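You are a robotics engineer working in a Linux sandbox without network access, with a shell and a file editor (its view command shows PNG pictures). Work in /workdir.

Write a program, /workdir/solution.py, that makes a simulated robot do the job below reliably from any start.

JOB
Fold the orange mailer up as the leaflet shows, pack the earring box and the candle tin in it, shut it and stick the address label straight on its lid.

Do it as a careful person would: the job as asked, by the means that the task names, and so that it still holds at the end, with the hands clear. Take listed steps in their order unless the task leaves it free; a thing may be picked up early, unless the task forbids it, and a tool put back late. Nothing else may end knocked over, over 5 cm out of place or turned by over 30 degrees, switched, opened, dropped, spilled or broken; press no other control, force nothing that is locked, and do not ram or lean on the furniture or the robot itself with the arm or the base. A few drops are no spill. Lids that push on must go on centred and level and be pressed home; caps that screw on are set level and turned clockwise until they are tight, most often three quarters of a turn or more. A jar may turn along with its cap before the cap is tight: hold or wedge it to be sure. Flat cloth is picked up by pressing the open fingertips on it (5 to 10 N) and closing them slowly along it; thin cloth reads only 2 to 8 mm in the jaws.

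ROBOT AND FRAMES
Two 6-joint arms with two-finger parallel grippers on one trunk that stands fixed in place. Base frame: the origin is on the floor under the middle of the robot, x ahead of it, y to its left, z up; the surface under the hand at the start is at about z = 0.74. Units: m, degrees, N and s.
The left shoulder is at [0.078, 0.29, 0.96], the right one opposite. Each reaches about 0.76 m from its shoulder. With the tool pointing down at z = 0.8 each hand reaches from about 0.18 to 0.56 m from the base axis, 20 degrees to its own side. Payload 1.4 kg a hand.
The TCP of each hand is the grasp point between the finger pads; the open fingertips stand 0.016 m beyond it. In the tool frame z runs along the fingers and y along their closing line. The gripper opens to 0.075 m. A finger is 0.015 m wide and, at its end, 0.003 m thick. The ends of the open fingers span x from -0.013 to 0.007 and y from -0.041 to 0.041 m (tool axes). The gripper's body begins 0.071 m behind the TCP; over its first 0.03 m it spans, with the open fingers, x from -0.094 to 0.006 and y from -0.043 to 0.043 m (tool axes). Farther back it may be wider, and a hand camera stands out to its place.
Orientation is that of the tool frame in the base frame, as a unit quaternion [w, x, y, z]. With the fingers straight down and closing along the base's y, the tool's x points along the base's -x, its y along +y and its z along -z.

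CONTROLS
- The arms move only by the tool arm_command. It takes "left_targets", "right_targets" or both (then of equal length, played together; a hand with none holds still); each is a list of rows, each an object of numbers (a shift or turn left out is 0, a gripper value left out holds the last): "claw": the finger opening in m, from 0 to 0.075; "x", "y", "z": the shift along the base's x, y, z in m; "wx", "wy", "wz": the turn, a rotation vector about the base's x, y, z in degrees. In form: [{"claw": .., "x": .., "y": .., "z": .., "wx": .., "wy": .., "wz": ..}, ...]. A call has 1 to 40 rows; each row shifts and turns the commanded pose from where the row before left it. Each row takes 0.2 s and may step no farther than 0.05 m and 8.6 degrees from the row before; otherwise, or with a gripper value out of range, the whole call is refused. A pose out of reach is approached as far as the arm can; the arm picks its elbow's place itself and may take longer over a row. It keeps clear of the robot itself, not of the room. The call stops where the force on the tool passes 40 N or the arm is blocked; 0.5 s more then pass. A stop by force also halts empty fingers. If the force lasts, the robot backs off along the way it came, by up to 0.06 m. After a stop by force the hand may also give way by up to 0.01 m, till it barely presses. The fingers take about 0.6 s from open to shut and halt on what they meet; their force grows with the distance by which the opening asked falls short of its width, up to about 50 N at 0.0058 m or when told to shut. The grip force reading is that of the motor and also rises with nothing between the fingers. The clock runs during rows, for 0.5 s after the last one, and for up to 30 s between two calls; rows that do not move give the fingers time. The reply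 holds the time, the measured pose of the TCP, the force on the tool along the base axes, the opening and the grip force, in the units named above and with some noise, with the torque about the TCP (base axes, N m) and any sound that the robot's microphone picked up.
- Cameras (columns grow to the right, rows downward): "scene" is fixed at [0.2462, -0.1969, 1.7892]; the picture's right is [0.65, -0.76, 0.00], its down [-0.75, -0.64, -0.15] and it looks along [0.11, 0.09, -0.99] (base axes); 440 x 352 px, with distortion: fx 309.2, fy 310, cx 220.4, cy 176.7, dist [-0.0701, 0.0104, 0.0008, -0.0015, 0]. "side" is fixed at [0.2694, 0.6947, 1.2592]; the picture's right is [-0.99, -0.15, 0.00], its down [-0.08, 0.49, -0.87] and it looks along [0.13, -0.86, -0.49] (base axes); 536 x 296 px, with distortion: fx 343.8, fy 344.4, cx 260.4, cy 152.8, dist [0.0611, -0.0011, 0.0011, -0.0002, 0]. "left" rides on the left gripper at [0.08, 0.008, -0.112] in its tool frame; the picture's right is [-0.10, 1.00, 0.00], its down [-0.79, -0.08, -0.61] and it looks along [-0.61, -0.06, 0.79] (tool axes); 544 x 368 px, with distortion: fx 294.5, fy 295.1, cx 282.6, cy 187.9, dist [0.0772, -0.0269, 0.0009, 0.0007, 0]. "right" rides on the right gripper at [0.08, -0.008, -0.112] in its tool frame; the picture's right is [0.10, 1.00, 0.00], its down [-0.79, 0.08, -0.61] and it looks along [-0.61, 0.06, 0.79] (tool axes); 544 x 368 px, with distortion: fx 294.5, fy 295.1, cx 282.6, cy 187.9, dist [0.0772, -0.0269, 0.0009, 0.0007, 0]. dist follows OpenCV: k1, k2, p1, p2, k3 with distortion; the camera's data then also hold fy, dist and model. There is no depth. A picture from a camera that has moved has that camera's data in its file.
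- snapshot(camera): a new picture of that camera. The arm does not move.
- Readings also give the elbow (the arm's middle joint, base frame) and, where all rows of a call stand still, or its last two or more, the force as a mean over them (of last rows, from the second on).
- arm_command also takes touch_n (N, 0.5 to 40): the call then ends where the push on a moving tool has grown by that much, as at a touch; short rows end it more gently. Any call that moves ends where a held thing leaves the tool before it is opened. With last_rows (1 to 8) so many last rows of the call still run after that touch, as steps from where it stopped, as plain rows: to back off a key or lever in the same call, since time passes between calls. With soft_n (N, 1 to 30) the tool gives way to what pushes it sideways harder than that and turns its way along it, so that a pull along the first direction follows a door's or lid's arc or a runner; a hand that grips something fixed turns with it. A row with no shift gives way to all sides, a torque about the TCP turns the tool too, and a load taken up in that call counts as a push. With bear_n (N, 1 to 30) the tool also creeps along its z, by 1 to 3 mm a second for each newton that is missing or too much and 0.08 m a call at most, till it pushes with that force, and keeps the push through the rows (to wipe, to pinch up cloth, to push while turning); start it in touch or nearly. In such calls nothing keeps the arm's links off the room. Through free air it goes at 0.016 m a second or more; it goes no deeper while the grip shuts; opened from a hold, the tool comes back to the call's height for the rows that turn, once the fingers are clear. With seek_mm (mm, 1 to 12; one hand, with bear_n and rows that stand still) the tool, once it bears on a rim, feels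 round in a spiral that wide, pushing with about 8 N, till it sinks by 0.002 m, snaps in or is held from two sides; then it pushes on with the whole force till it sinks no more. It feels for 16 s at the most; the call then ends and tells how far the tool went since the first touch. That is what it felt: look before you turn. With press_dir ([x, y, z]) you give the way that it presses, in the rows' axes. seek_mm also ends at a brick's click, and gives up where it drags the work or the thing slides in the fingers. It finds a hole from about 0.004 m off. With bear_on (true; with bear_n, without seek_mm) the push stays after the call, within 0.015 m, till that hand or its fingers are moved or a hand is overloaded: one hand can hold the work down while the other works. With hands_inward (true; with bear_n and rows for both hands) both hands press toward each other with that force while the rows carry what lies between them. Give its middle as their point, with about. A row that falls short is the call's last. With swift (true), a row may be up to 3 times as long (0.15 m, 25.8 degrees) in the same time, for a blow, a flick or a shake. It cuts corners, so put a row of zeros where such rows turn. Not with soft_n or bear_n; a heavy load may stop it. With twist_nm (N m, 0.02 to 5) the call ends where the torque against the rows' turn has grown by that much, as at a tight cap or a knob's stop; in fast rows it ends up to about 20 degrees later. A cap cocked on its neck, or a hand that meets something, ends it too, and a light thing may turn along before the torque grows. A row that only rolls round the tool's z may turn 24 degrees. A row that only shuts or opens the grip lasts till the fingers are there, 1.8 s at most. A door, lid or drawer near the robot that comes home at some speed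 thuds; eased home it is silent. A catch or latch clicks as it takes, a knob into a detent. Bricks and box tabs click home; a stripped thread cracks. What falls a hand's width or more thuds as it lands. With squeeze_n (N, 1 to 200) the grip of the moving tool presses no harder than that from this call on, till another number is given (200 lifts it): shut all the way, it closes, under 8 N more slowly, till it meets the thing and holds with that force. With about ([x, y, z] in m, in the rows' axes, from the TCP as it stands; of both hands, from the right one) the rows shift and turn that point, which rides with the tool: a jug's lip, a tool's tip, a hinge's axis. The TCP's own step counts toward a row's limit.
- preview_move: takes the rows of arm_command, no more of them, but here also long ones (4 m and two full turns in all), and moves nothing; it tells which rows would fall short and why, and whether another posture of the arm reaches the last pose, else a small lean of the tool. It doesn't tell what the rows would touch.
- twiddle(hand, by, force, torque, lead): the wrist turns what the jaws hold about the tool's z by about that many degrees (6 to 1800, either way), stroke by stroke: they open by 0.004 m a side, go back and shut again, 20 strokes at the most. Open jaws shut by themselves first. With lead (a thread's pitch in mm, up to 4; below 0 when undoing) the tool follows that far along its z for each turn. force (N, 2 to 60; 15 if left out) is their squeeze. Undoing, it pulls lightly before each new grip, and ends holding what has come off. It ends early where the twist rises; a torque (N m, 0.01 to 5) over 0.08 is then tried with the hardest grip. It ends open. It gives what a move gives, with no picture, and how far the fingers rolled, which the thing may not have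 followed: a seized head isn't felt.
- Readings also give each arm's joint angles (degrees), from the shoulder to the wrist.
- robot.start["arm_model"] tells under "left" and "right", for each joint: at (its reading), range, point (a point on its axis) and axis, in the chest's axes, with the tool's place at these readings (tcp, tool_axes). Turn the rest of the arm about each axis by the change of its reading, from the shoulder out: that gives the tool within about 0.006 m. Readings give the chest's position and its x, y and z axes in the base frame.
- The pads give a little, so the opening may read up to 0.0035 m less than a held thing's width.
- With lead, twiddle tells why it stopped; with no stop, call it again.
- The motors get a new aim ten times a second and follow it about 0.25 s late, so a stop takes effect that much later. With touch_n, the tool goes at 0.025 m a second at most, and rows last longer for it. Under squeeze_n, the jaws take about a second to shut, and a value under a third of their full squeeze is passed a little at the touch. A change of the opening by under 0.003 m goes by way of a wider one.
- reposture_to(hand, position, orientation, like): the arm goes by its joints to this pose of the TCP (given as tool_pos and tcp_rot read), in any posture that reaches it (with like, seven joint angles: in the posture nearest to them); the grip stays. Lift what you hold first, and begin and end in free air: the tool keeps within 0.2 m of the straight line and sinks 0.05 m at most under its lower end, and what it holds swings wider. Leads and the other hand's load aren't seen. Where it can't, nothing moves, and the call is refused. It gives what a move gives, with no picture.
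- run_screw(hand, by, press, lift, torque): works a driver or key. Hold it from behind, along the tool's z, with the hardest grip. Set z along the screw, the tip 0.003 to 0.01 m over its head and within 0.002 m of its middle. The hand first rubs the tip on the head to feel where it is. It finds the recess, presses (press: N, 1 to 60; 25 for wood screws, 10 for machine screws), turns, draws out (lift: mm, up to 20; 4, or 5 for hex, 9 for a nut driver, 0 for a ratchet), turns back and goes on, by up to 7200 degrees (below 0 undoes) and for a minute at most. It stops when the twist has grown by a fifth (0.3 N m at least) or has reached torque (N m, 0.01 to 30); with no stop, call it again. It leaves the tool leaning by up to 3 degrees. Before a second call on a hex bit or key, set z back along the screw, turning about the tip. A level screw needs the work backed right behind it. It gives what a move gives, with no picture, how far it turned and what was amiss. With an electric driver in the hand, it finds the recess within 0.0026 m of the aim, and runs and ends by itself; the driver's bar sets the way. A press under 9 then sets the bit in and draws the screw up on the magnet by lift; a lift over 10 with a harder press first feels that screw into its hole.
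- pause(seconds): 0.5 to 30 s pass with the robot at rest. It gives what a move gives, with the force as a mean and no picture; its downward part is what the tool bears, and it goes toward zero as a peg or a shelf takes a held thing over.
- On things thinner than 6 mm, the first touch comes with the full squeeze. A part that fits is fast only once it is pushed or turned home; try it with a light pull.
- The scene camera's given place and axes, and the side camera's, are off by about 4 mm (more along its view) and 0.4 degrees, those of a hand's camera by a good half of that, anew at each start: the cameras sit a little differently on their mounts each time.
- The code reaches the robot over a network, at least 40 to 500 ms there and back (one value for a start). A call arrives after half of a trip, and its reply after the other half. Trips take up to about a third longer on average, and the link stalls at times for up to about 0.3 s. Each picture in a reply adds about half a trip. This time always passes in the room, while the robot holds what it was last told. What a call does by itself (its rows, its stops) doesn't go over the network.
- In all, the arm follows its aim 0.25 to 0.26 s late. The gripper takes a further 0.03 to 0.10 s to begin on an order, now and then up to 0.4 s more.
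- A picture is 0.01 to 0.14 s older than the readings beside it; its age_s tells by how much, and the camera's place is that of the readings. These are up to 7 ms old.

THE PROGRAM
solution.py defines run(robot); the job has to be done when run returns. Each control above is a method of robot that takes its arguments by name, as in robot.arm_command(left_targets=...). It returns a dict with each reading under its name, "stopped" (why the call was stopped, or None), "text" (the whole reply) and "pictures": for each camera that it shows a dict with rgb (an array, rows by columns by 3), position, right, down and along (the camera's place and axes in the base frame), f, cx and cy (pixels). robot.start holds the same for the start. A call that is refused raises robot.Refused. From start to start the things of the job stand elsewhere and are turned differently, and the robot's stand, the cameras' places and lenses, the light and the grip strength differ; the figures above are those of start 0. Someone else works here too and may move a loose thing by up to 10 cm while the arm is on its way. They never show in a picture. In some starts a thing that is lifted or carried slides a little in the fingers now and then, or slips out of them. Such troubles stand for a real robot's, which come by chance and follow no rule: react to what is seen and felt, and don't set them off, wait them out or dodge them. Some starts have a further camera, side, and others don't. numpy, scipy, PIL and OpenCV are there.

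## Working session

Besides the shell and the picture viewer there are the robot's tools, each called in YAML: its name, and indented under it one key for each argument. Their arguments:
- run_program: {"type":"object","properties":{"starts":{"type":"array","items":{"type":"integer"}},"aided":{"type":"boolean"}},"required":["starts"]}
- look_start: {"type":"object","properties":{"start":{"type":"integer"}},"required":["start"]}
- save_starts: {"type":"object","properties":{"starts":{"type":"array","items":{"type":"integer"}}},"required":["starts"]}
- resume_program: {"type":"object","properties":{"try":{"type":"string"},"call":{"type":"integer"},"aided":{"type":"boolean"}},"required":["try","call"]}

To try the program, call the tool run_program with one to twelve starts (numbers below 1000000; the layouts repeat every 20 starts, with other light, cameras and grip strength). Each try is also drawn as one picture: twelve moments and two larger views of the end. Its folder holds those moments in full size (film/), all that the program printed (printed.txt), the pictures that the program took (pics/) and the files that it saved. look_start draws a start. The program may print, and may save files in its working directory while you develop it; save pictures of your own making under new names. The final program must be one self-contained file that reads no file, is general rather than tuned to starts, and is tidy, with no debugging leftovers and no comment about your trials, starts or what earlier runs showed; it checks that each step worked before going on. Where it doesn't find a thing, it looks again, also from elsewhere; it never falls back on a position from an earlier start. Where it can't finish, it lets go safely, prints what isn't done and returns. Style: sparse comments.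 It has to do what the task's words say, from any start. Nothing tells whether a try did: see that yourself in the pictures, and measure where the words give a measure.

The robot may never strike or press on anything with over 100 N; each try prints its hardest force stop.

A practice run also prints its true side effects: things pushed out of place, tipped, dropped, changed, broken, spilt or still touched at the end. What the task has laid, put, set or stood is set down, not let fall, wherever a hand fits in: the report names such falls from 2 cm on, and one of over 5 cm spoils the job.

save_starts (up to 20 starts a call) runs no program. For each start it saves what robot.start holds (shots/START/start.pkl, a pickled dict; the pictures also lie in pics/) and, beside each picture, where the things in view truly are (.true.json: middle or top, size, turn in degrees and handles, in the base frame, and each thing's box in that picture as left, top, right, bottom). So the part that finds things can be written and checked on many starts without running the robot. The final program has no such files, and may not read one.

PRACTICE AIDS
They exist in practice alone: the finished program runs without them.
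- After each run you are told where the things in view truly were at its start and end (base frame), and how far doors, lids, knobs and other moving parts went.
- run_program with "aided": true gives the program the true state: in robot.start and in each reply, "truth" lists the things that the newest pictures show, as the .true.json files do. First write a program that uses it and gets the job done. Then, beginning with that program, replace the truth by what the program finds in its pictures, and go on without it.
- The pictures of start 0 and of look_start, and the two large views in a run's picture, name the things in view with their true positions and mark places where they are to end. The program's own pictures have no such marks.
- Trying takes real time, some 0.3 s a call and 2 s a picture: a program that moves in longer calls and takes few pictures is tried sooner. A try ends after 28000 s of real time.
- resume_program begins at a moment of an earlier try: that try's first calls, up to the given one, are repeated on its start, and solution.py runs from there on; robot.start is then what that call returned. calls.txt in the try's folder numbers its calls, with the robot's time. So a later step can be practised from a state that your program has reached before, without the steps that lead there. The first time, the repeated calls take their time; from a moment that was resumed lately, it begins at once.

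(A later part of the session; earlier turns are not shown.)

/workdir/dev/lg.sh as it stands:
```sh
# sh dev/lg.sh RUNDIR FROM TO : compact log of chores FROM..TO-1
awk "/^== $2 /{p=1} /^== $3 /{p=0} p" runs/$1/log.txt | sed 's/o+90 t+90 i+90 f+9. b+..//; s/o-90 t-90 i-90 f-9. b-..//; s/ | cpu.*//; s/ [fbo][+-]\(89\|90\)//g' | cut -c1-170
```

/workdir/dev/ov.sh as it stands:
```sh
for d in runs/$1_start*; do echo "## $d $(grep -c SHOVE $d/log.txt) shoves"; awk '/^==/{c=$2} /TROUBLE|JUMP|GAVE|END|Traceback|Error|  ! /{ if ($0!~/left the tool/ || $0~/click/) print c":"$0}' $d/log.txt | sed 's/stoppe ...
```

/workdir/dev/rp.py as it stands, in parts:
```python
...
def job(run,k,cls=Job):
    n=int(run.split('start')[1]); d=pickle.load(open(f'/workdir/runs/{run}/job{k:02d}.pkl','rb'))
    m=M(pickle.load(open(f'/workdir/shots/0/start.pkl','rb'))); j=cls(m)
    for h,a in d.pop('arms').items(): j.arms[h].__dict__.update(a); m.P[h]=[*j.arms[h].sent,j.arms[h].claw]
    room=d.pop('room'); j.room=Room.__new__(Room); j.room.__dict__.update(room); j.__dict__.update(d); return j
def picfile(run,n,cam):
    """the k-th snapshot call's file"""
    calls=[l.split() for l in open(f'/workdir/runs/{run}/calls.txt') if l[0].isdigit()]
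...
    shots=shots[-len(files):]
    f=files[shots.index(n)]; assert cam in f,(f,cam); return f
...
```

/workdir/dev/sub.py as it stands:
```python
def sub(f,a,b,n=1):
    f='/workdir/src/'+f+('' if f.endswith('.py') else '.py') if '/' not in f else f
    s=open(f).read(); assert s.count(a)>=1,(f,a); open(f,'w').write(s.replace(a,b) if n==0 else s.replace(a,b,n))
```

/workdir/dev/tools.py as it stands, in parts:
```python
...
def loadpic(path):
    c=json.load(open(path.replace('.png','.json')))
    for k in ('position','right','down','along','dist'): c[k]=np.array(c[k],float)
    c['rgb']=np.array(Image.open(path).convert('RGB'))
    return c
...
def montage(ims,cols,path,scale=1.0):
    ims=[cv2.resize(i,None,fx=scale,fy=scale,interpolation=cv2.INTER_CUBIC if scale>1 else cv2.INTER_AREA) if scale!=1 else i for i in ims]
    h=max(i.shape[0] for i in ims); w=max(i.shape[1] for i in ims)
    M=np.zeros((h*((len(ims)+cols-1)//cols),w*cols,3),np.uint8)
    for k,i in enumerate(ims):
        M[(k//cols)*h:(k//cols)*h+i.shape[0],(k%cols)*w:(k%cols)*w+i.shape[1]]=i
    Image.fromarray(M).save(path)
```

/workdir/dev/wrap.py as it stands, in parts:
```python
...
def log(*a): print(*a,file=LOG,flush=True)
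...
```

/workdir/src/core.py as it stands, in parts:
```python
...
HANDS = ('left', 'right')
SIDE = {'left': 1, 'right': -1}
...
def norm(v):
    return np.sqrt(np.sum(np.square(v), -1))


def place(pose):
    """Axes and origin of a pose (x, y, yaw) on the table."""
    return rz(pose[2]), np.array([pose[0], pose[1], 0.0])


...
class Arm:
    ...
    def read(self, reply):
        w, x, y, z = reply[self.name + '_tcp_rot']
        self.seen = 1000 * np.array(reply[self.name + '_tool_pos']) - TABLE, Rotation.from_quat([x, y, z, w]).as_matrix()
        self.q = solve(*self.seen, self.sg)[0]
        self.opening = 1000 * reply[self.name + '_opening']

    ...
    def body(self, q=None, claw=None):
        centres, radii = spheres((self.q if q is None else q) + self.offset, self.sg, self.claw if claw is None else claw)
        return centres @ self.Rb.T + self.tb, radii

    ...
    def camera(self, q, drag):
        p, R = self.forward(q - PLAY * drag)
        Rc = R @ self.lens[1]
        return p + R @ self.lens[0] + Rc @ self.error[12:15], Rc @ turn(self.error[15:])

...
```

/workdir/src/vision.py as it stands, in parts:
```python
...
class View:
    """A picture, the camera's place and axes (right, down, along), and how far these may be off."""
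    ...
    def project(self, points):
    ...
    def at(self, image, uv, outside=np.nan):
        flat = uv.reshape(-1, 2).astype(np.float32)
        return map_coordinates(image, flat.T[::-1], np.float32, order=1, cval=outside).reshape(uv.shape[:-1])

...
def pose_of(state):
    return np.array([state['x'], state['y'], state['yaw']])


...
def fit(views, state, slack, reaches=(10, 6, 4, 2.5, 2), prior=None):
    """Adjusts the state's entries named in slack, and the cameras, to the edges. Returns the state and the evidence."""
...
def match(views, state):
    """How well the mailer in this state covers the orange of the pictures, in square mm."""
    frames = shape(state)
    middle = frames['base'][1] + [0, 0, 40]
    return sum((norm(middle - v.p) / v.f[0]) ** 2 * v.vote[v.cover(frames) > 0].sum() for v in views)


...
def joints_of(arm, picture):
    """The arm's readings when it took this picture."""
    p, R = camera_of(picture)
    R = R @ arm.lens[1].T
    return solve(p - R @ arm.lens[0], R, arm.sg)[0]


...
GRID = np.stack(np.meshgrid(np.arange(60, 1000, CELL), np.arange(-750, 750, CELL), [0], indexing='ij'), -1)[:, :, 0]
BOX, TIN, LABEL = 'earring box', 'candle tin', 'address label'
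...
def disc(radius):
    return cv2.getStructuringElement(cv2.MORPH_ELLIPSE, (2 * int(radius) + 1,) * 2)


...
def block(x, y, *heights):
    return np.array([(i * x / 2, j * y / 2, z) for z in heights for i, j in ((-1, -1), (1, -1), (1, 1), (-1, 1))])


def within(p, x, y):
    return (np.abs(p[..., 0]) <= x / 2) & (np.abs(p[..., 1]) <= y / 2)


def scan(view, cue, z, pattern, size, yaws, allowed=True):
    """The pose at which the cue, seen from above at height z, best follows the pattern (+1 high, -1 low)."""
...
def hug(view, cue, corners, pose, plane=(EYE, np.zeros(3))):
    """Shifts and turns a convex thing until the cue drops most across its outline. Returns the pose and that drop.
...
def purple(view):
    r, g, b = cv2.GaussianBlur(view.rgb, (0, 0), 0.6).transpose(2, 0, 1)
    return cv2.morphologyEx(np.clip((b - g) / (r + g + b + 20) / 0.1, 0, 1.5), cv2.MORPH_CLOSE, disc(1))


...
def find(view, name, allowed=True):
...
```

```bash
cd /workdir; sh dev/ov.sh 082 2>&1 | grep -v 'heard: click' | cut -c1-160 | awk '!(/not where it was/ && n++>2)' | head -50; sh dev/lg.sh 082_start58 15 21 | grep -vE '^ +5[0-1][0-9] ' | cut -c1-190; head -30 runs/082_start69/log.txt | cut -c1-170
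```

```text
## runs/082_start47 7 shoves
20:END 659 1144.0
## runs/082_start50 3 shoves
20:END 590 1159.2
## runs/082_start51 8 shoves
6:  ! 293 right hand out of reach, : row 2 (row 2: the arm would meet the other arm; short by 0.003 m and 0.0 degrees)
6:  ! 295 right hand out of reach, : row 4 (row 4: the arm would meet the other arm; short by 0.004 m and 1.0 degrees)
6:  ! 297 right hand out of reach, : row 2 (row 2: the arm would meet the other arm; short by 0.028 m and 4.0 degrees)
6:  ! 299 right hand out of reach, : row 2 (row 2: the arm would meet the other arm; short by 0.045 m and 6.0 degrees)
6:  TROUBLE 299 a move was stopped: out of reach
20:END 687 1415.9
## runs/082_start58 5 shoves
16:  TROUBLE 527 a hand has met something on its way
20:END 617 1028.1
## runs/082_start59 7 shoves
4:  ! 141 right hand out of reach, : row 5 (row 5: the arm would meet the other arm; short by 0.006 m and 1.0 degrees)
20:END 639 1185.6
## runs/082_start60 5 shoves
17:  TROUBLE 603 the label is not in front of the fingers
20:END 677 1326.3
## runs/082_start61 7 shoves
20:END 621 1135.5
## runs/082_start63 7 shoves
20:END 639 1173.0
## runs/082_start66 8 shoves
20:END 652 1176.4
## runs/082_start69 0 shoves
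1:  TROUBLE 55 the earring box is not where it was
1:  TROUBLE 65 the earring box is not where it was
1:  TROUBLE 75 the earring box is not where it was
1:  TROUBLE 86 the earring box could not be set aside
1:  TROUBLE 119 the earring box could not be set aside
1:  TROUBLE 155 the earring box could not be set aside
1:  TROUBLE 188 the earring box could not be set aside
1:  TROUBLE 227 the earring box could not be set aside
1:  TROUBLE 263 the earring box could not be set aside
1:  TROUBLE 268 the mailer has not taken the fold
1:GAVE UP raising the back wall
== 15 shutting the lid call 472 t 793 cpu 35
  SHOVE 472 (402 -21 -90) (440 40 -80)
  LOOK 475 (399 -24 -88)  F92 B83 T77  w+106  w-94 | true (-4 8 -2) F90 B85 L-1 T78 t-94 i-86 w-94
    477 l(-44 -52 32) e(1 -0 -0) F(-1 1 1) o33.9 | (-2 4 -0) 
    478 l(-44 -52 32) e(-0 1 0) F(-2 -2 2) o28.0 | (-2 4 -0) L-1
    479 l(-44 -52 32) e(-0 1 0) F(-2 -1 -0) o2.4 | (-2 5 -0) 
    480 l(-95 -20 32) e(0 -1 0) F(1 1 -1) o2.4 | (-61 43 10) 
    481 l(-44 -57 32) e(-1 0 -0) F(1 1 -1) o26.4 | (-0 4 0) 
    482 l(-48 -60 85) e(-2 -1 -0) F(1 1 -0) o26.4 | (-0 4 0) 
  LOOK 488 l r (438 39 -80)  F90 B84 T78  w+104  w-94 | true (-1 6 0) T78 t+94 w+103 t-94 i-86 w-94
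  AT 488 (438 39 -80) s -1 leeway 23
  LOOK 491 r (439 40 -80)  F89 B84 T78  w+104  w-93 | true (-1 5 0) F90 B85 T78 t+94 i+86 w+103 w-94
    494 r(77 -8 70) e(1 -3 -3) F(0 -2 0) o3.0 | (-1 5 0) 
    495 r(77 -8 60) e(0 -2 -0) F(-0 1 14) o2.1 | (-1 5 0) i+86
  LOOK 498 r (438 40 -80)  F89 B85 T78  w+104  w-93 | true (0 6 0) F90 B85 T78 t+93 i+86 w+103 w-94
  LOOK 512 r (439 40 -80)  F90 B90 L75 T95  w+91  w-90 | true (-1 6 -1) F88 L76 T97 t+94 i+86 w+103 t-93 w-94
  LOOK 523 l r (438 39 -81)  F91 B90 L91 T85  w+91  w-90 | true (-1 6 -0) L87 t+93 w+103 t-93 i-86 w-94
== 16 pressing the lid home call 523 t 871 cpu 41
  AT 523 (438 39 -81) s 1 leeway 23
  LOOK 526 (439 38 -80)  F91 B90 L91 T85  w+91  w-90 | true (-2 5 -1) F88 L87 T92 t+93 t-93 i-86 w-94
    527 r(42 -74 44) e(2 -4 -5) F(2 -3 1) o2.4 l(-22 -15 84) e(-3 -8 -9)r(-1 2 -1) F(-1 -1 -0) o3.0 | (-1 6 -0) 
  TROUBLE 527 a hand has met something on its way
  LOOK 533 l r (438 40 -81)  F91 B90 L93 T84  w+91  w-90 | true (-0 6 -0) L87 t+93 w+103 t-93 i-86 w-94
  GAP 539 1.0
== 17 the address label call 539 t 888 cpu 42
  AT 539 (438 40 -81) s 1 leeway 27
  SEEK 546 address label (516 -392 -97) (524 -390 75 -97 0)
    550 r(424 -43 79) e(1 -1 -0) F(-1 -1 2) o22.5 | (-0 6 -0) B90
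    554 r(433 -17 75) e(0 1 -0) F(-1 -1 1) o22.5 | (-0 6 -0) 
    555 r(434 -15 80) e(-1 -1 -0) F(-0 -0 -2) o13.6 | (-0 6 -0) 
    556 r(434 -15 81) e(0 2 3) F(-0 -1 -1) o0.3 | (-0 6 -0) 
    557 r(420 -61 135) e(-2 1 3) F(0 -1 -1) o0.3 | (-0 6 -0) 
  TURN 560 0
  LOOK 564 (440 38 -81)  F91 B90 L93 T84  w+91  w-90 | true (-2 5 -0) F88 L87 T92 t+93 w+103 t-93 i-86 w-94
    567 r(12 -2 119) e(3 -1 -4) F(-0 -1 0) o0.3 | (-0 6 -0) 
  LOOK 568 (440 38 -81)  F91 B90 L93 T84  w+91  w-90 | true (-2 5 -0) F88 L87 T92 t+93 w+103 t-93 i-86 w-94
    569 r(12 -23 67) e(1 1 3) F(1 -0 2) o0.3 | (0 3 -0) L92 T88
    570 l(7 27 60) e(-3 -6 3)r(-1 2 -0) F(-3 -2 11) o0.9 | (1 2 -0) 
    571 r(12 -23 67) e(1 3 3)r(2 0 -0) F(0 -1 0) o12.3 | (1 2 -0) 
    572 r(52 -80 122) e(1 -1 -2) F(-3 1 -1) o12.3 | (1 2 -0) 
    574 l(-38 12 110) e(1 -5 -5) F(0 2 -1) o0.8 | (-3 9 4) B91 L82 T96 t-93 i-86
  LOOK 580 l r (442 43 -77)  F90 B92 L91 T85  w+91  w-90 | true (0 5 0) L82 T96 t+93 w+103 t-93 i-86 w-94
  SKEW 582 4.5
== 18 keeping the lid shut call 582 t 956 cpu 44
  GAP 588 7.5
  AT 588 (442 43 -77) s 1 leeway 23
  LOOK 591 (443 41 -77)  F90 B92 L91 T85  w+91  w-90 | true (-2 4 0) F87 L82 T96 w+103 t-93 i-86 w-94
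    594 r(42 -74 44) e(-1 -0 0) F(0 -1 2) o1.0 l(-22 -15 84) e(-0 1 1) F(-2 -1 0) o2.6 | (0 5 0) 
    595 l(-22 -15 60) e(1 2 -0) F(-1 -2 17) o2.6 | (0 5 0) L91 T88
    596 r(42 -56 44) e(1 -5 -2) F(1 -3 0) o1.0 | (0 5 0) 
    597 r(42 -54 44) e(3 -4 -1) F(2 -8 1) o1.1 l(-22 -19 60) e(1 1 -1) F(-1 6 14) o2.6 | (0 5 0) 
    598 r(42 -91 66) e(-2 -1 2) F(-1 2 -1) o1.0 l(-22 -19 60) e(1 5 -0) F(-1 2 11) o2.6 | (0 5 0) 
    600 l(-22 -19 105) e(-0 4 5) F(1 0 -1) o2.6 | (0 5 0) L87 T92
  LOOK 606 l r (442 43 -77)  F89 B92 L91 T85  w+91  w-90 | true (0 5 -0) L87 t+93 w+103 t-93 i-86 w-94
  GAP 609 -6.25
== 19 checking the label call 609 t 1022 cpu 45
  LOOK 614 l r (442 43 -77)  F90 B92 L90 T86  w+91  w-90 | true (-0 5 0) F89 B91 L87 T92 t+93 i+86 w+103 t-93
  SKEW 616 -1.5
== 20 clearing the hands call 616 t 1025 cpu 45
END 617 1028.1
== 0 finding the things call 0 t 0 cpu 1
  SEEK 52 earring box (604 143 65) (601 150 8 -114 0)
  SEEK 52 candle tin (683 29 -5) (680 36 8 120 0)
  SEEK 52 address label (635 -396 -124) (633 -391 75 -123 0)
  room 366.0 -582.0
== 1 raising the back wall call 52 t 75 cpu 5
  TROUBLE 55 the earring box is not where it was
  SEEK 62 earring box (600 146 65) (601 150 8 -114 0)
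  TROUBLE 65 the earring box is not where it was
  SEEK 72 earring box (600 146 65) (601 150 8 -114 0)
  TROUBLE 75 the earring box is not where it was
  SEEK 79 earring box (599 146 66) (601 150 8 -114 0)
  TROUBLE 82 the earring box is not where it was
  SEEK 86 earring box (598 145 66) (601 150 8 -114 0)
  TROUBLE 86 the earring box could not be set aside
  LOOK 91 l r (497 -195 43) ob  | true (4 3 0)  | cpu 0.2
  TROUBLE 94 the earring box is not where it was
  SEEK 98 earring box (598 145 66) (601 150 8 -114 0)
  TROUBLE 101 the earring box is not where it was
  SEEK 105 earring box (598 146 66) (601 150 8 -114 0)
  TROUBLE 108 the earring box is not where it was
  SEEK 112 earring box (598 146 66) (601 150 8 -114 0)
  TROUBLE 115 the earring box is not where it was
  SEEK 119 earring box (598 146 66) (601 150 8 -114 0)
  TROUBLE 119 the earring box could not be set aside
  LOOK 124 l r (498 -195 43) ob  | true (4 4 0)  | cpu 0.2
  TROUBLE 127 the earring box is not where it was
  SEEK 134 earring box (600 145 65) (601 150 8 -114 0)
  TROUBLE 137 the earring box is not where it was
  SEEK 141 earring box (599 146 66) (601 150 8 -114 0)
```

```bash
cd /workdir && cat dev/rp.py; sed -n 225,316p src/vision.py; ls runs/082_start69/pics | sed -n 25,40p; ls runs/082_start58/pics | tail -22
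```

```text
"""offline replay helpers"""
import sys,pickle,glob,re,json; sys.path[:0]=['/workdir/src','/workdir/dev']
from task import *
import tools
from mock import M
np.set_printoptions(suppress=True,precision=1,linewidth=200)
def job(run,k,cls=Job):
    n=int(run.split('start')[1]); d=pickle.load(open(f'/workdir/runs/{run}/job{k:02d}.pkl','rb'))
    m=M(pickle.load(open(f'/workdir/shots/0/start.pkl','rb'))); j=cls(m)
    for h,a in d.pop('arms').items(): j.arms[h].__dict__.update(a); m.P[h]=[*j.arms[h].sent,j.arms[h].claw]
    room=d.pop('room'); j.room=Room.__new__(Room); j.room.__dict__.update(room); j.__dict__.update(d); return j
def picfile(run,n,cam):
    """the k-th snapshot call's file"""
    calls=[l.split() for l in open(f'/workdir/runs/{run}/calls.txt') if l[0].isdigit()]
    shots=[int(c[0]) for c in calls if c[-1]=='snapshot']; files=[f for f in sorted(glob.glob(f'/workdir/runs/{run}/pics/*.png'),key=lambda f:int(f.split('/')[-1].split('_')[0])) if '/000_' not in f]
    shots=shots[-len(files):]
    f=files[shots.index(n)]; assert cam in f,(f,cam); return f
def views(run,n):
    seen,guess,k,state,A,p,s=pickle.load(open(f'/workdir/runs/{run}/look{n:03d}.pkl','rb')); V=[]
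    for c,cam,d,bodies in seen:
        v=View(tools.loadpic(picfile(run,c,cam)),d['p'],d['R'],bodies,(1,1)); v.slack=d['slack']; V.append(v)
    return V,guess,k,state,A,p,s
def draw(V,states,path='/workdir/v/a.png',scale=1):
    ims=[]
    for v in V:
        im=cv2.resize(v.rgb.astype(np.uint8),None,fx=scale,fy=scale,interpolation=cv2.INTER_CUBIC)
        for st,col in zip(states,((0,255,0),(0,80,255),(255,0,255))):
            for n,(R,t) in shape(st).items():
                P=PANELS[n][3]@R.T+t
                if ((P-v.p)@v.R[:,2]).min()>15: cv2.polylines(im,[((v.project(P)+.5)*scale*8-4).astype(np.int32)],True,col,1,cv2.LINE_AA,3)
        ims.append(im)
    tools.montage(ims,len(ims),path)
def match(views, state):
    """How well the mailer in this state covers the orange of the pictures, in square mm."""
    frames = shape(state)
    middle = frames['base'][1] + [0, 0, 40]
    return sum((norm(middle - v.p) / v.f[0]) ** 2 * v.vote[v.cover(frames) > 0].sum() for v in views)


# ---------------------------------------------------------------- calibration

ERROR_MEAN = np.array([0] * 10 + [-0.8, 0, -0.5, -0.5, 1.8, 0, 0, 0])
ERROR_SPREAD = np.array([0.3, 0.35, 0.2, 2.6, 1.8, 2.2, 10, 4, 2, 0.12, 0.6, 0.4, 0.8, 0.8, 2.3, 0.13, 0.15, 0.12])


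def camera_of(picture):
    u, _, v = np.linalg.svd(np.c_[picture['right'], picture['down'], picture['along']])
    return 1000 * np.array(picture['position']) - TABLE, u @ v


def joints_of(arm, picture):
    """The arm's readings when it took this picture."""
    p, R = camera_of(picture)
    R = R @ arm.lens[1].T
    return solve(p - R @ arm.lens[0], R, arm.sg)[0]


def calibrate(arms, sights, pose):
    """Finds the arms' errors from camera poses fitted to the blank at this pose. Returns its better pose and the misfit."""
    def misfit(x):
        for arm, error in zip(arms, x[3:].reshape(2, -1)):
            arm.correct(ERROR_MEAN + error * ERROR_SPREAD)
        R, t = place(pose + x[:3] * [9, 9, 0.5])
        R = R @ rz(-pose[2])
        rest = [x]
        for arm, q, drag, view, weight in sights:
            p, Rc = arm.camera(q, drag)
            rest.append(weight @ np.r_[p - R @ (view.p - place(pose)[1]) - t, unturn(Rc @ (R @ view.R).T)])
        return np.concatenate(rest)

    start = np.concatenate([np.zeros(3)] + [(a.error - ERROR_MEAN) / ERROR_SPREAD for a in arms])
    x = least_squares(misfit, start, loss='soft_l1', f_scale=2.5, ftol=1e-3, max_nfev=12).x
    return pose + x[:3] * [9, 9, 0.5], np.sqrt(np.mean(misfit(x)[len(x):] ** 2))


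def weight_of(evidence):
    """The weight of a fitted camera pose, allowing for the arm's play."""
    doubt = np.linalg.inv(evidence['information'] + np.diag([1e-4] * 6 + [6]))[:6, :6]
    return np.linalg.cholesky(np.linalg.inv(0.5 * doubt + np.diag([0.35] * 3 + [0.06] * 3) ** 2)).T


# ---------------------------------------------------------------- the table and the things on it

CELL = 3.0
GRID = np.stack(np.meshgrid(np.arange(60, 1000, CELL), np.arange(-750, 750, CELL), [0], indexing='ij'), -1)[:, :, 0]
BOX, TIN, LABEL = 'earring box', 'candle tin', 'address label'
GOODS = (BOX, TIN)
GOODS_HEIGHT, LABEL_HEIGHT = 17, 75
FACING_ROBOT = range(-170, -9, 8)
PRINTER = np.array([0, 45, 0]), np.array([120, 140])


def disc(radius):
    return cv2.getStructuringElement(cv2.MORPH_ELLIPSE, (2 * int(radius) + 1,) * 2)


def ring(low, high):
    r = norm(GRID[:25, :25] - GRID[12, 12])
    kernel = ((r >= low) & (r <= high)).astype(np.float32)
    return kernel / kernel.sum()


def block(x, y, *heights):
    return np.array([(i * x / 2, j * y / 2, z) for z in heights for i, j in ((-1, -1), (1, -1), (1, 1), (-1, 1))])


def within(p, x, y):
    return (np.abs(p[..., 0]) <= x / 2) & (np.abs(p[..., 1]) <= y / 2)


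def scan(view, cue, z, pattern, size, yaws, allowed=True):
    """The pose at which the cue, seen from above at height z, best follows the pattern (+1 high, -1 low)."""
    half = int(size / CELL)
    top = np.pad(view.at(cue, view.project(GRID + [0, 0, z]), 0), half)
    local = GRID[:2 * half + 1, :2 * half + 1] - GRID[half, half]
    best = -np.inf, None
    for yaw in yaws:
        kernel = pattern(local @ rz(yaw)).astype(np.float32)
        kernel /= np.where(kernel > 0, (kernel > 0).sum(), (kernel < 0).sum())
        score = np.where(allowed, cv2.matchTemplate(top, kernel, cv2.TM_CCORR), -9)
        i, j = np.unravel_index(score.argmax(), score.shape)
        best = max(best, (score[i, j], (*GRID[i, j, :2], yaw)))
    return np.array(best[1]), best[0]

025_scene.json
025_scene.png
030_right.json
030_right.png
034_right.json
034_right.png
038_right.json
038_right.png
041_right.json
041_right.png
045_right.json
045_right.png
049_right.json
049_right.png
053_right.json
053_right.png
621_right.json
621_right.png
624_scene.json
624_scene.png
637_scene.json
637_scene.png
638_left.json
638_left.png
639_right.json
639_right.png
642_left.json
642_left.png
645_scene.json
645_scene.png
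646_left.json
646_left.png
647_right.json
647_right.png
648_left.json
648_left.png
649_right.json
649_right.png
```

```bash
cd /workdir && sed -n 346,420p src/vision.py; python - <<'E'
import sys; sys.path.insert(0,'dev')
from rp import *
ims=[]
for run,n,cam in (('082_start69',55,'left'),('082_start58',609,'left'),('082_start58',539,'left'),('082_start58',588,'left')):
    try:
        f=picfile(run,n,cam); print(f); ims.append(tools.loadpic(f)['rgb'])
    except Exception as e: print(run,n,repr(e))
tools.montage(ims,2,'v/a.png')
E
```

```text
def find_mailer(view, state, yaws):
    """The state moved to where the picture shows the mailer's silhouette, or None."""
    R, t = place(pose_of(state))
    local = GRID[:201, :201] - GRID[100, 100]
    chart = hidden(view, shape(state), local.reshape(-1, 3) @ R.T + t - [0, 0, 2], -1).reshape(201, 201).astype(np.uint8)
    chart = 2.0 * chart - cv2.dilate(chart, disc(4))
    pattern = lambda p: chart[tuple(np.clip(p[..., :2] / CELL + 100.5, 0, 200).astype(int).transpose(2, 0, 1))]
    pose, score = scan(view, view.vote, 0, pattern, 285, yaws)
    return posed(state, pose) if score > 0.5 else None


def purple(view):
    r, g, b = cv2.GaussianBlur(view.rgb, (0, 0), 0.6).transpose(2, 0, 1)
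    return cv2.morphologyEx(np.clip((b - g) / (r + g + b + 20) / 0.1, 0, 1.5), cv2.MORPH_CLOSE, disc(1))


def shows_goods(view, state):
    """Whether the earring box can be seen inside the mailer."""
    R, t = place(pose_of(state))
    floor = np.array(list(product(range(-70, 71, 4), range(-48, 49, 4), [GOODS_HEIGHT]))) @ R.T + t
    return (view.at(purple(view) * view.open, view.project(floor), 0) > 0.7).sum() > 25


def find(view, name, allowed=True):
    """Pose of a thing on the table and how sure that is (over 1 for a clear sight), or None."""
    r, g, b = cv2.GaussianBlur(view.rgb, (0, 0), 0.6).transpose(2, 0, 1)
    z = LABEL_HEIGHT if name == LABEL else GOODS_HEIGHT
    allowed = allowed & (cv2.erode(view.at(view.open, view.project(GRID + [0, 0, z]), 0), disc(4)) > 0.5)
    white = np.percentile(r[view.open > 0], 85)
    if name == BOX:
        cue = purple(view)
        pose, score = scan(view, cue * view.open, z - 7, lambda p: 2.0 * within(p, 56, 40) - within(p, 80, 64), 52,
                           range(0, 180, 15), allowed)
        pose, drop = max((hug(view, cue, block(56, 40, 0, z), pose + (*shift, 0))
                          for shift in ((0, 0), (7, 0), (-7, 0), (0, 7), (0, -7))), key=second)
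        sure = min(score / 0.7, drop / 0.55)
    elif name == TIN:
        mean = lambda cue, low, high: cv2.filter2D(view.at(cue, view.project(GRID + [0, 0, z]), np.median(cue)), -1,
                                                   ring(low, high))
        red = (r - b) / white
        # a bright orange picture on a dark disc with a paler rim
        score = np.min([(mean(red, 0, 10) - mean(red, 17, 22)) / 0.16, (mean(view.light, 0, 10) - mean(view.light, 17, 21)) / 0.3,
                        (mean(view.light, 27, 33) - mean(view.light, 17, 21)) / 0.3], 0) * allowed
        pose = GRID[np.unravel_index(score.argmax(), score.shape)]
        pose, drop = hug(view, -view.light / 0.35, np.c_[polar(22.3, np.arange(0, 360, 20)).T, np.full(18, z)], pose)
        sure = min(score.max(), drop / 0.3)
    else:
        cue = np.tanh((view.light - np.log(0.62 * white + 12)) / 0.25) * view.open
        pose, score = scan(view, cue, z, lambda p: 1.0 * within(p - [0, 10, 0], 54, 54) - (
            within(p - [0, 30, 0], 88, 84) & ~within(p, 62, 82)), 90, FACING_ROBOT, allowed)
        pose, drop = hug(view, view.light / 0.5, block(56, 76, z), pose)
        sure = min(score / 1.3, drop / 0.5)
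    return (pose, sure) if sure > 0.6 else None


def bare_table(view, card):
    """The cells of the grid that the picture shows, and those of them that are bare table or under the card."""
    uv = view.project(GRID)
    tone = cv2.GaussianBlur(np.log(view.rgb + 20), (0, 0), 0.7)
    slope = np.hypot(*[cv2.Sobel(tone, -1, dx, 1 - dx) / 8 for dx in (0, 1)]).max(2)
    light, tint = view.at(view.rgb.sum(2), uv, 0), view.at(view.orange, uv, 1)
    seen = cv2.erode(view.at(view.open, uv, 0), disc(2)) > 0.9
    plain = seen & (view.at(slope, uv, 1) < 0.045)
    middle = plain & ~card & within(GRID - [470, 0, 0], 240, 800)
    if middle.sum() < 300:
        return card, card
    bright, glare = np.percentile(light[middle], 75), view.at(view.rgb[..., 0], uv, 0) > 247
    middle &= light > 0.7 * bright
    usual = np.median(tint[middle & ~glare if (middle & ~glare).sum() > 200 else middle])
    plain &= (light > 0.33 * bright) & ((np.abs(tint - usual) < 0.055) | glare & (tint < usual))
    _, parts, sizes, _ = cv2.connectedComponentsWithStats((~plain).astype(np.uint8))
    return seen, plain | (sizes[parts, cv2.CC_STAT_AREA] < 25) | card


class Room:
/workdir/runs/082_start69/pics/066_left.png
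/workdir/runs/082_start58/pics/642_left.png
082_start58 539 AssertionError(('/workdir/runs/082_start58/pics/572_right.png', 'left'))
082_start58 588 AssertionError(('/workdir/runs/082_start58/pics/621_right.png', 'left'))
```

View /workdir/v/a.png

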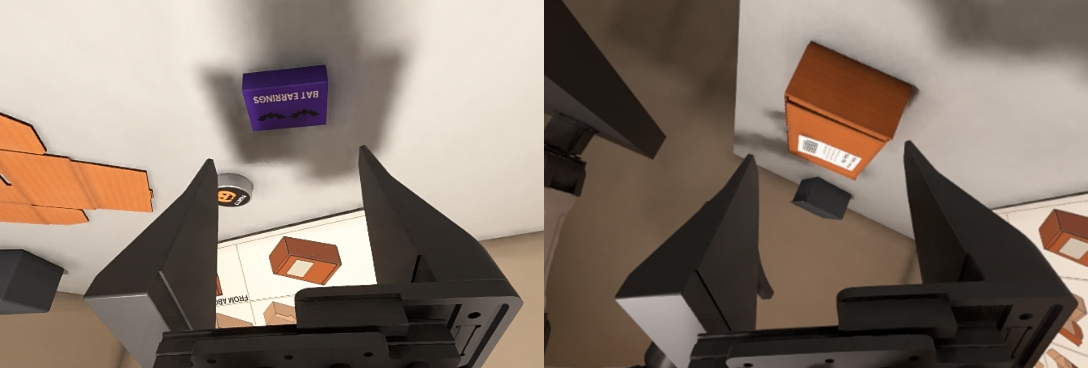

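```bash
cd /workdir && cat >> dev/rp.py <<'E'
def handview(j,f,cam,claw=75):
    pic=tools.loadpic(f); a=j.arms[cam]; a.q=joints_of(a,pic)
    return View(pic,*a.camera(a.q,a.drag*0),[a.body(claw=claw)],(0.7,0.12))
E
python - <<'E'
import sys; sys.path.insert(0,'dev')
from rp import *
import vision
j=job('082_start69',1); v=handview(j,'/workdir/runs/082_start69/pics/066_left.png','left')
known=j.things[BOX]; print(known, v.p, v.R[:,2])
print(find(v,BOX,norm(GRID[...,:2]-known[:2])<25), find(v,BOX))
allowed=norm(GRID[...,:2]-known[:2])<25
al=allowed & (cv2.erode(v.at(v.open, v.project(GRID + [0, 0, 17]), 0), disc(4)) > 0.5); print(al.sum(),allowed.sum())
cue=purple(v)
pose,score=scan(v, cue * v.open, 10, lambda p: 2.0 * within(p, 56, 40) - within(p, 80, 64), 52, range(0, 180, 15), al); print(pose,score)
for sh in ((0, 0), (7, 0), (-7, 0), (0, 7), (0, -7)): print(hug(v,cue,block(56,40,0,17),pose+(*sh,0)))
print(hug(v,cue,block(56,40,0,17),known))
print(hug(v,cue,block(56,40,0,17),np.r_[known,0]))
im=np.dstack([cue*160,v.open*100,cue*0]).astype(np.uint8)
for P,c in((known,(0,255,255)),(pose,(255,255,255))):
    R,t=place(P); pts=v.project(block(56,40,0,17)@R.T+t); cv2.polylines(im,[cv2.convexHull(pts.astype(np.int32))],True,c,1)
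tools.montage([im],1,'v/a.png')
E
```

```text
[604.  142.7  65.2] [466.7 212.9 167. ] [ 0.8 -0.4 -0.5]
(array([603.8, 134.7, 154.7]), np.float32(0.77272576)) (array([603.8, 134.7, 154.7]), np.float32(0.77272576))
213 213
[594. 138. 150.] 0.98205775
(array([587.4, 142.7, 154.1]), np.float32(0.3427105))
(array([603.8, 134.7, 154.8]), np.float32(0.42312554))
(array([587.3, 142.7, 153.9]), np.float32(0.34210926))
(array([587.4, 142.7, 153.9]), np.float32(0.34329388))
(array([603.8, 134.7, 154.7]), np.float32(0.42499918))
(array([599.3, 145. ,  65.2]), np.float32(0.89172107))
(array([598.8, 145.4,  65.2,   2.8]), np.float32(0.9021781))
```

```bash
cd /workdir && python - <<'E'
import sys; sys.path.insert(0,'dev')
from sub import sub
sub('vision',"""        pose, drop = max((hug(view, cue, block(56, 40, 0, z), pose + (*shift, 0))
                          for shift in ((0, 0), (7, 0), (-7, 0), (0, 7), (0, -7))), key=second)
""","""        pose, drop = max((hug(view, cue, block(56, 40, 0, z), pose + (*shift, spin))
                          for shift in ((0, 0), (7, 0), (-7, 0), (0, 7), (0, -7)) for spin in (0, 90)), key=second)
""")
E
cat > dev/gap.py <<'E'
import sys; sys.path.insert(0,'dev')
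from rp import *
def gapviews(run):
    out=[]
    for m in re.finditer(r'GAP (\d+) (\S+)',open(f'runs/{run}/log.txt').read()):
        n=int(m[1])
        for cam in HANDS:
            try: out.append((n,float(m[2]),cam,picfile(run,n,cam)))
            except AssertionError: pass
    return out
if __name__=='__main__':
  ims=[]
  for run in sys.argv[1:]:
    for n,g,hand,f in gapviews(run):
        j=job(run,19); looks=sorted(int(x[-7:-4]) for x in glob.glob(f'runs/{run}/look*.pkl')); k=max(l for l in looks if l<=n)
        st,A=pickle.load(open(f'runs/{run}/look{k:03d}.pkl','rb'))[3:5]; j.state=st
        view=handview(j,f,hand)
        shut = dict(st, lid=181 - st['back'])
        fs=fit([view], shut, dict(x=8, y=8, yaw=4, front=3), (14, 9, 5, 3, 2))[0]
        axes, origin = place(pose_of(fs))
        columns = np.array([[(72 * SIDE[hand], y, z) for z in np.arange(56, 100, 0.25)] for y in (-40, 40)])
        uv=view.project(columns @ axes.T + origin)
        front, rear = np.cumprod(view.at(view.vote, uv, 0) > 0, 1).sum(1) / 4
        print(run,n,hand,g,front,rear,pose_of(fs)-pose_of(st),{k:round(A.get(k,0)) for k in('lid','back')})
        im=cv2.resize(view.rgb.astype(np.uint8),None,fx=3,fy=3,interpolation=cv2.INTER_CUBIC)
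        for c in uv: cv2.polylines(im,[((c[[0,-1]]+.5)*3).astype(np.int32)],False,(0,255,0),1)
        c=(view.project(origin+[0,0,40])*3).astype(int); ims.append(im[max(c[1]-230,0):c[1]+230,max(c[0]-250,0):c[0]+250])
  tools.montage([cv2.resize(i,(400,368)) for i in ims[:8]],4,'v/a.png')
E
python dev/gap.py 082_start58 082_start63 082_start47
```

```text
082_start58 539 right 1.0 9.25 8.0 [-1.2 -1.1 -0.2] {'lid': 87, 'back': 0}
082_start58 588 right 7.5 14.0 6.5 [-1.6 -0.6  0.1] {'lid': 82, 'back': 0}
082_start58 609 left -6.25 0.0 6.25 [-0.2  0.8  0.1] {'lid': 87, 'back': 0}
082_start63 580 left 0.75 7.0 6.25 [-1.2 -1.4 -0.2] {'lid': 91, 'back': 0}
082_start63 631 left 0.0 6.0 6.25 [-0.5 -0.8 -0.1] {'lid': 91, 'back': 0}
082_start47 604 left 1.5 8.5 7.0 [1.5 0.  0.2] {'lid': 91, 'back': 91}
082_start47 651 left 0.25 7.25 7.0 [ 1.2 -0.9  0.1] {'lid': 91, 'back': 0}
```

View /workdir/v/a.png

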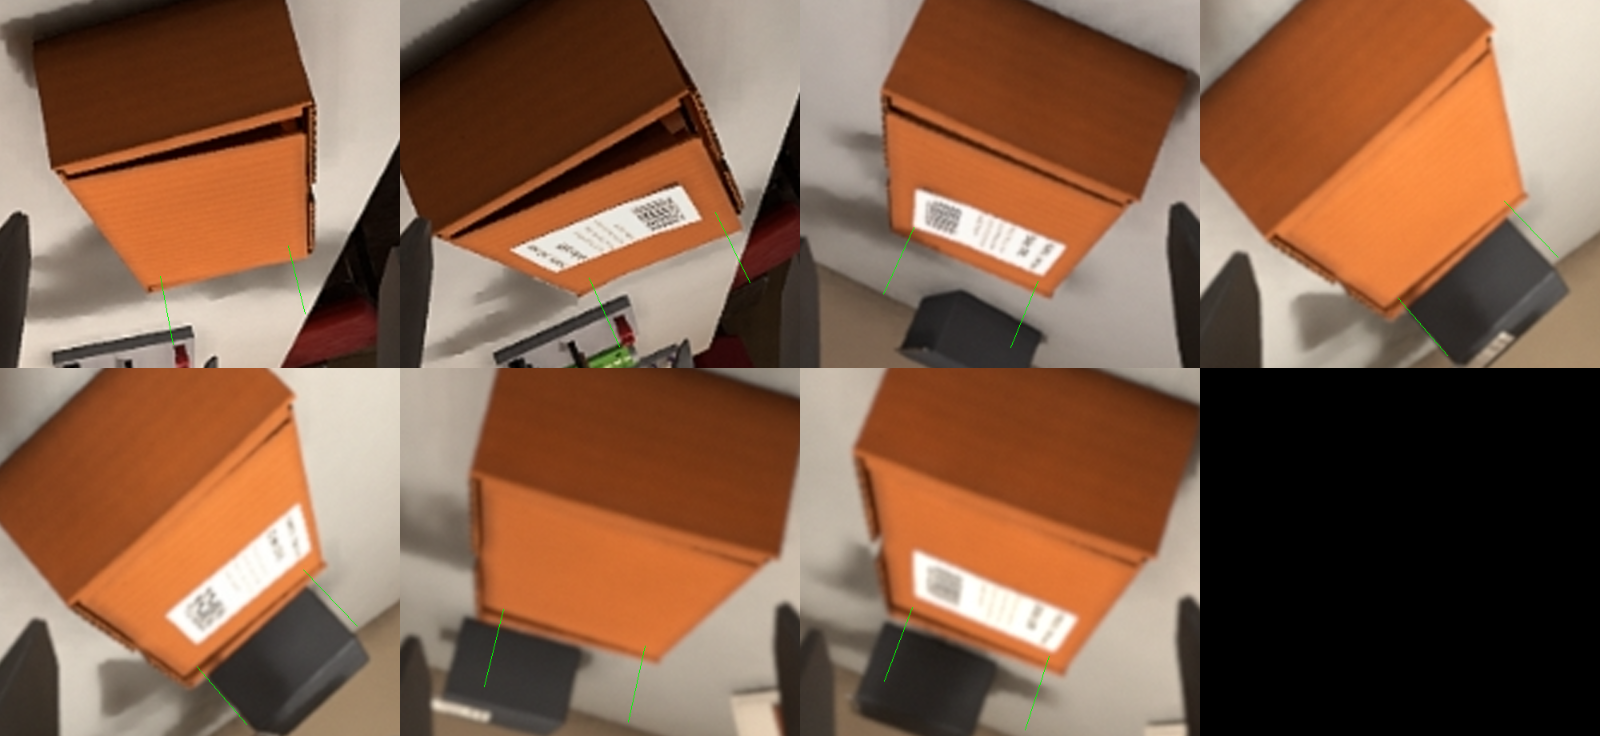

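```bash
cd /workdir && python - <<'E'
import re,glob
for run in sorted(glob.glob('runs/08[12]_start*')):
    t=open(run+'/log.txt').read(); parts=re.split(r'^== (\d+) .*$',t,flags=re.M); C={int(a):b for a,b in zip(parts[1::2],parts[2::2])}
    if 16 not in C: continue
    def seq(k,key):
        o=[]
        for l in C.get(k,'').split('\n'):
            if '|' in l and 'LOOK' not in l:
                m=re.search(r'\b'+key+r'(-?\d+)',l.split('|')[1])
                if m: o.append(int(m[1]))
        return o
    def last(k,key):
        o=None
        for l in C.get(k,'').split('\n'):
            if 'LOOK' in l:
                m=re.search(r'\b'+key+r'(-?\d+)',l.split('|')[1]); o=int(m[1]) if m else o
        return o
    print(run[5:],'crank',seq(12,'T'),'rest',last(13,'T'),last(14,'T'),'| V',seq(15,'T'),'| L after close',last(15,'L'),'F',last(15,'F'),'sq',last(16,'L'),'label',last(17,'L'))
E
sh dev/lg.sh 082_start58 12 13 | cut -c1-170 | tail -22
```

```text
081_start28 crank [15, 19, 23, 46, 82, 102, 111, 123, 73] rest 68 68 | V [79, 116, 97, 85] | L after close 94 F 89 sq 92 label 91
081_start30 crank [14, 18, 32, 52, 85, 94, 106, 121, 136, 77] rest 72 72 | V [77, 116, 95, 87, 96] | L after close 83 F 90 sq 91 label 78
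081_start32 crank [16, 19, 29, 53, 84, 96, 107, 113, 68] rest 65 65 | V [75, 116, 96, 85] | L after close 94 F 89 sq 91 label 91
081_start33 crank [14, 18, 22, 45, 70, 102, 105, 64] rest 64 63 | V [68, 116, 113, 95, 84] | L after close 95 F 88 sq 91 label 91
081_start35 crank [14, 18, 23, 49, 78, 99, 111, 116, 70] rest 65 65 | V [76, 116, 97, 84] | L after close 95 F 90 sq 91 label 91
081_start37 crank [16, 20, 40, 62, 82, 93, 106, 121, 73] rest 64 64 | V [79, 116, 94, 85] | L after close 94 F 89 sq 91 label 91
081_start42 crank [16, 19, 33, 51, 86, 96, 106, 120, 124, 73] rest 69 69 | V [78, 116, 112, 97, 84] | L after close 92 F 88 sq 92 label 91
081_start56 crank [16, 20, 29, 53, 87, 98, 109, 116, 70] rest 70 70 | V [76, 116, 92, 84] | L after close 96 F 87 sq 92 label 92
082_start47 crank [16, 19, 26, 50, 79, 98, 110, 122, 126, 76] rest 70 70 | V [76, 116, 113, 95, 83, 89] | L after close 89 F 88 sq 91 label 91
082_start50 crank [16, 20, 31, 53, 85, 95, 108, 121, 73] rest 65 65 | V [77, 116, 95, 85] | L after close 94 F 90 sq 92 label 92
082_start51 crank [16, 20, 26, 49, 82, 97, 110, 115, 69] rest 64 64 | V [76, 116, 94, 85] | L after close 94 F 90 sq 91 label 91
082_start58 crank [14, 21, 30, 63, 109, 119, 132, 136, 78] rest 78 78 | V [82, 116, 97, 86, 92] | L after close 87 F 88 sq 87 label 82
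082_start59 crank [15, 20, 30, 51, 76, 98, 108, 116, 70] rest 64 64 | V [76, 116, 112, 97, 94, 82] | L after close 97 F 90 sq 92 label 92
082_start60 crank [15, 19, 28, 56, 90, 97, 110, 120, 72] rest 64 64 | V [76, 116, 96, 84] | L after close 95 F 89 sq 91 label 91
082_start61 crank [16, 20, 25, 49, 78, 103, 114, 122, 74] rest 66 66 | V [74, 116, 97, 86] | L after close 93 F 90 sq 91 label 91
082_start63 crank [15, 19, 31, 55, 89, 95, 107, 111, 67] rest 65 65 | V [74, 116, 108, 94, 83] | L after close 96 F 85 sq 91 label 91
082_start66 crank [15, 19, 25, 44, 81, 104, 114, 117, 70] rest 67 67 | V [77, 116, 95, 84] | L after close 95 F 84 sq 91 label 91
== 12 the tuck flap call 358 t 597 cpu 28
  AT 358 (408 15 -93) s 1 leeway 21
  LOOK 360 (409 11 -93)  F91 B82 L13   | true (-6 4 -0) L4 t+95 i+84 t-94
    363 l(-42 52 120) e(0 -2 -6) F(-1 1 1) o39.3 | (-2 5 -0) 
    364 l(-42 52 120) e(0 -1 -7)r(1 -0 -0) F(-1 0 1) o1.8 | (-2 4 -0) 
    365 l(-42 53 120) e(0 -3 -6) F(-0 -2 1) o1.8 | (-2 3 -0) 
  LOOK 367 r (407 16 -93)  F89 B90   | true (-1 4 -0) B88 L3 t+95 t-94 i-85
    371 r(25 70 202) e(-1 0 -4) F(-0 -1 0) o1.2 | (-1 5 -0) 
    372 r(25 58 205) e(-4 -9 -5)r(-1 1 1) F(0 10 -1) o0.8 l(-41 54 120) e(-1 11 -1)r(5 -0 -0) F(0 -4 -1) o1.8 | (-1 23 -1) t3 T14
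    373 r(25 49 205) e(-3 -5 -7) F(-1 8 -1) o0.8 l(-41 54 120) e(-1 11 -1)r(6 -0 -1) F(-0 -2 -0) o1.8 | (-1 23 -1) t3 
    374 r(25 36 202) e(-2 -1 -8)r(1 -0 1) F(0 9 1) o0.7 l(-41 54 120) e(0 5 -4)r(5 0 -2) F(0 -6 -1) o1.8 | (-1 15 -2) T21
    375 r(25 24 194) e(-1 3 -6)r(2 -0 -0) F(-2 8 4) o0.6 l(-41 54 120) e(1 3 -5)r(5 0 -2) F(1 -4 -0) o2.4 | (-1 11 -3) L8 T30
    376 r(25 16 184) e(-1 1 -9)r(2 -1 -0) F(-2 6 4) o0.7 l(-41 54 120) e(1 2 -6)r(5 0 -2) F(0 -6 0) o2.2 | (-0 11 -2) T63
    377 r(25 11 171) e(8 -15 -30)r(-3 -4 0) F(-1 -0 2) o1.2 l(-41 54 120) e(2 2 -6)r(3 0 -1) F(2 -2 1) o2.2 | (1 9 -1) T109
    378 r(25 10 158) e(8 -10 -23)r(-3 -3 0) F(-0 0 2) o1.1 l(-41 54 120) e(2 1 -6)r(2 0 -1) F(-0 -2 -1) o2.2 | (1 8 -0) L5 T119
    379 r(25 13 145) e(9 -5 -21)r(-2 -3 -0) F(-0 1 1) o1.1 l(-41 54 120) e(3 -1 -6)r(2 0 -1) F(2 1 1) o2.2 | (1 8 -0) T132
    380 r(25 20 135) e(6 -4 -16)r(-1 -2 1) F(2 -4 5) o0.8 l(-41 54 120) e(0 1 -6)r(1 0 -0) F(-0 3 0) o2.2 | (-2 10 1) T136
    382 r(120 0 200) e(2 -1 -2) F(-1 3 -1) o0.9 l(-41 54 120) e(-2 5 -6)r(2 0 1) F(0 0 1) o2.2 | (-3 14 1) T78
    383 l(-41 54 120) e(-3 2 -7) F(-0 -0 -1) o30.1 | (-3 14 1) 
    384 l(-121 54 187) e(-2 -3 -6) F(1 -2 -1) o30.1 | (-3 14 1) 
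  LOOK 390 l r (415 18 -92)  F90 B90 T80   | true (-1 6 -0) T78 t+95 i+84 t-94
```

```bash
cd /workdir && python - <<'E'
import re,glob,numpy as np
for run in sorted(glob.glob('runs/08[12]_start*')):
    t=open(run+'/log.txt').read(); parts=re.split(r'^== (\d+) .*$',t,flags=re.M); C={int(a):b for a,b in zip(parts[1::2],parts[2::2])}
    if 13 not in C: continue
    o=[];T=0
    for l in C[12].split('\n'):
        m=re.match(r' +\d+ [lr]\((-?25) (-?\d+) (\d+)\) e\((\S+) (\S+) (\S+?)\)',l)
        if not m: continue
        k=re.search(r'\bT(-?\d+)',l.split('|')[1]); T=int(k[1]) if k else T
        y,z=int(m[2])+int(m[5])-53,int(m[3])+int(m[6])-162
        o.append('%3.0f/%3d'%(np.degrees(np.arctan2(-y,z))+7,T))
    print(run[5:],*o[4:])
E
```

```text
081_start28  57/ 46  89/ 82 111/102 121/111 133/123 138/123
081_start30  61/ 52  94/ 85 104/ 94 116/106 133/121 148/136
081_start32  62/ 53  91/ 84 107/ 96 118/107 126/113 132/113
081_start33  58/ 45  79/ 70 111/102 114/105 118/105 121/105
081_start35  60/ 49  88/ 78 109/ 99 119/111 126/116 133/116
081_start37  67/ 62  90/ 82 102/ 93 115/106 131/121 135/121
081_start42  59/ 51  93/ 86 106/ 96 117/106 131/120 140/124
081_start56  61/ 53  94/ 87 106/ 98 116/109 125/116 127/116
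082_start47  61/ 50  87/ 79 106/ 98 117/110 132/122 140/126
082_start50  61/ 53  91/ 85 101/ 95 115/108 129/121 134/121
082_start51  60/ 49  89/ 82 105/ 97 117/110 124/115 131/115
082_start58  52/ 30  77/ 63 117/109 124/119 137/132 146/136
082_start59  60/ 51  84/ 76 107/ 98 117/108 126/116 133/116
082_start60  64/ 56 100/ 90 108/ 97 120/110 132/120 139/120
082_start61  59/ 49  84/ 78 109/103 119/114 129/122 135/122
082_start63  65/ 55 100/ 89 107/ 95 119/107 126/111 131/111
082_start66  58/ 44  88/ 81 113/104 122/114 129/117 136/117
```

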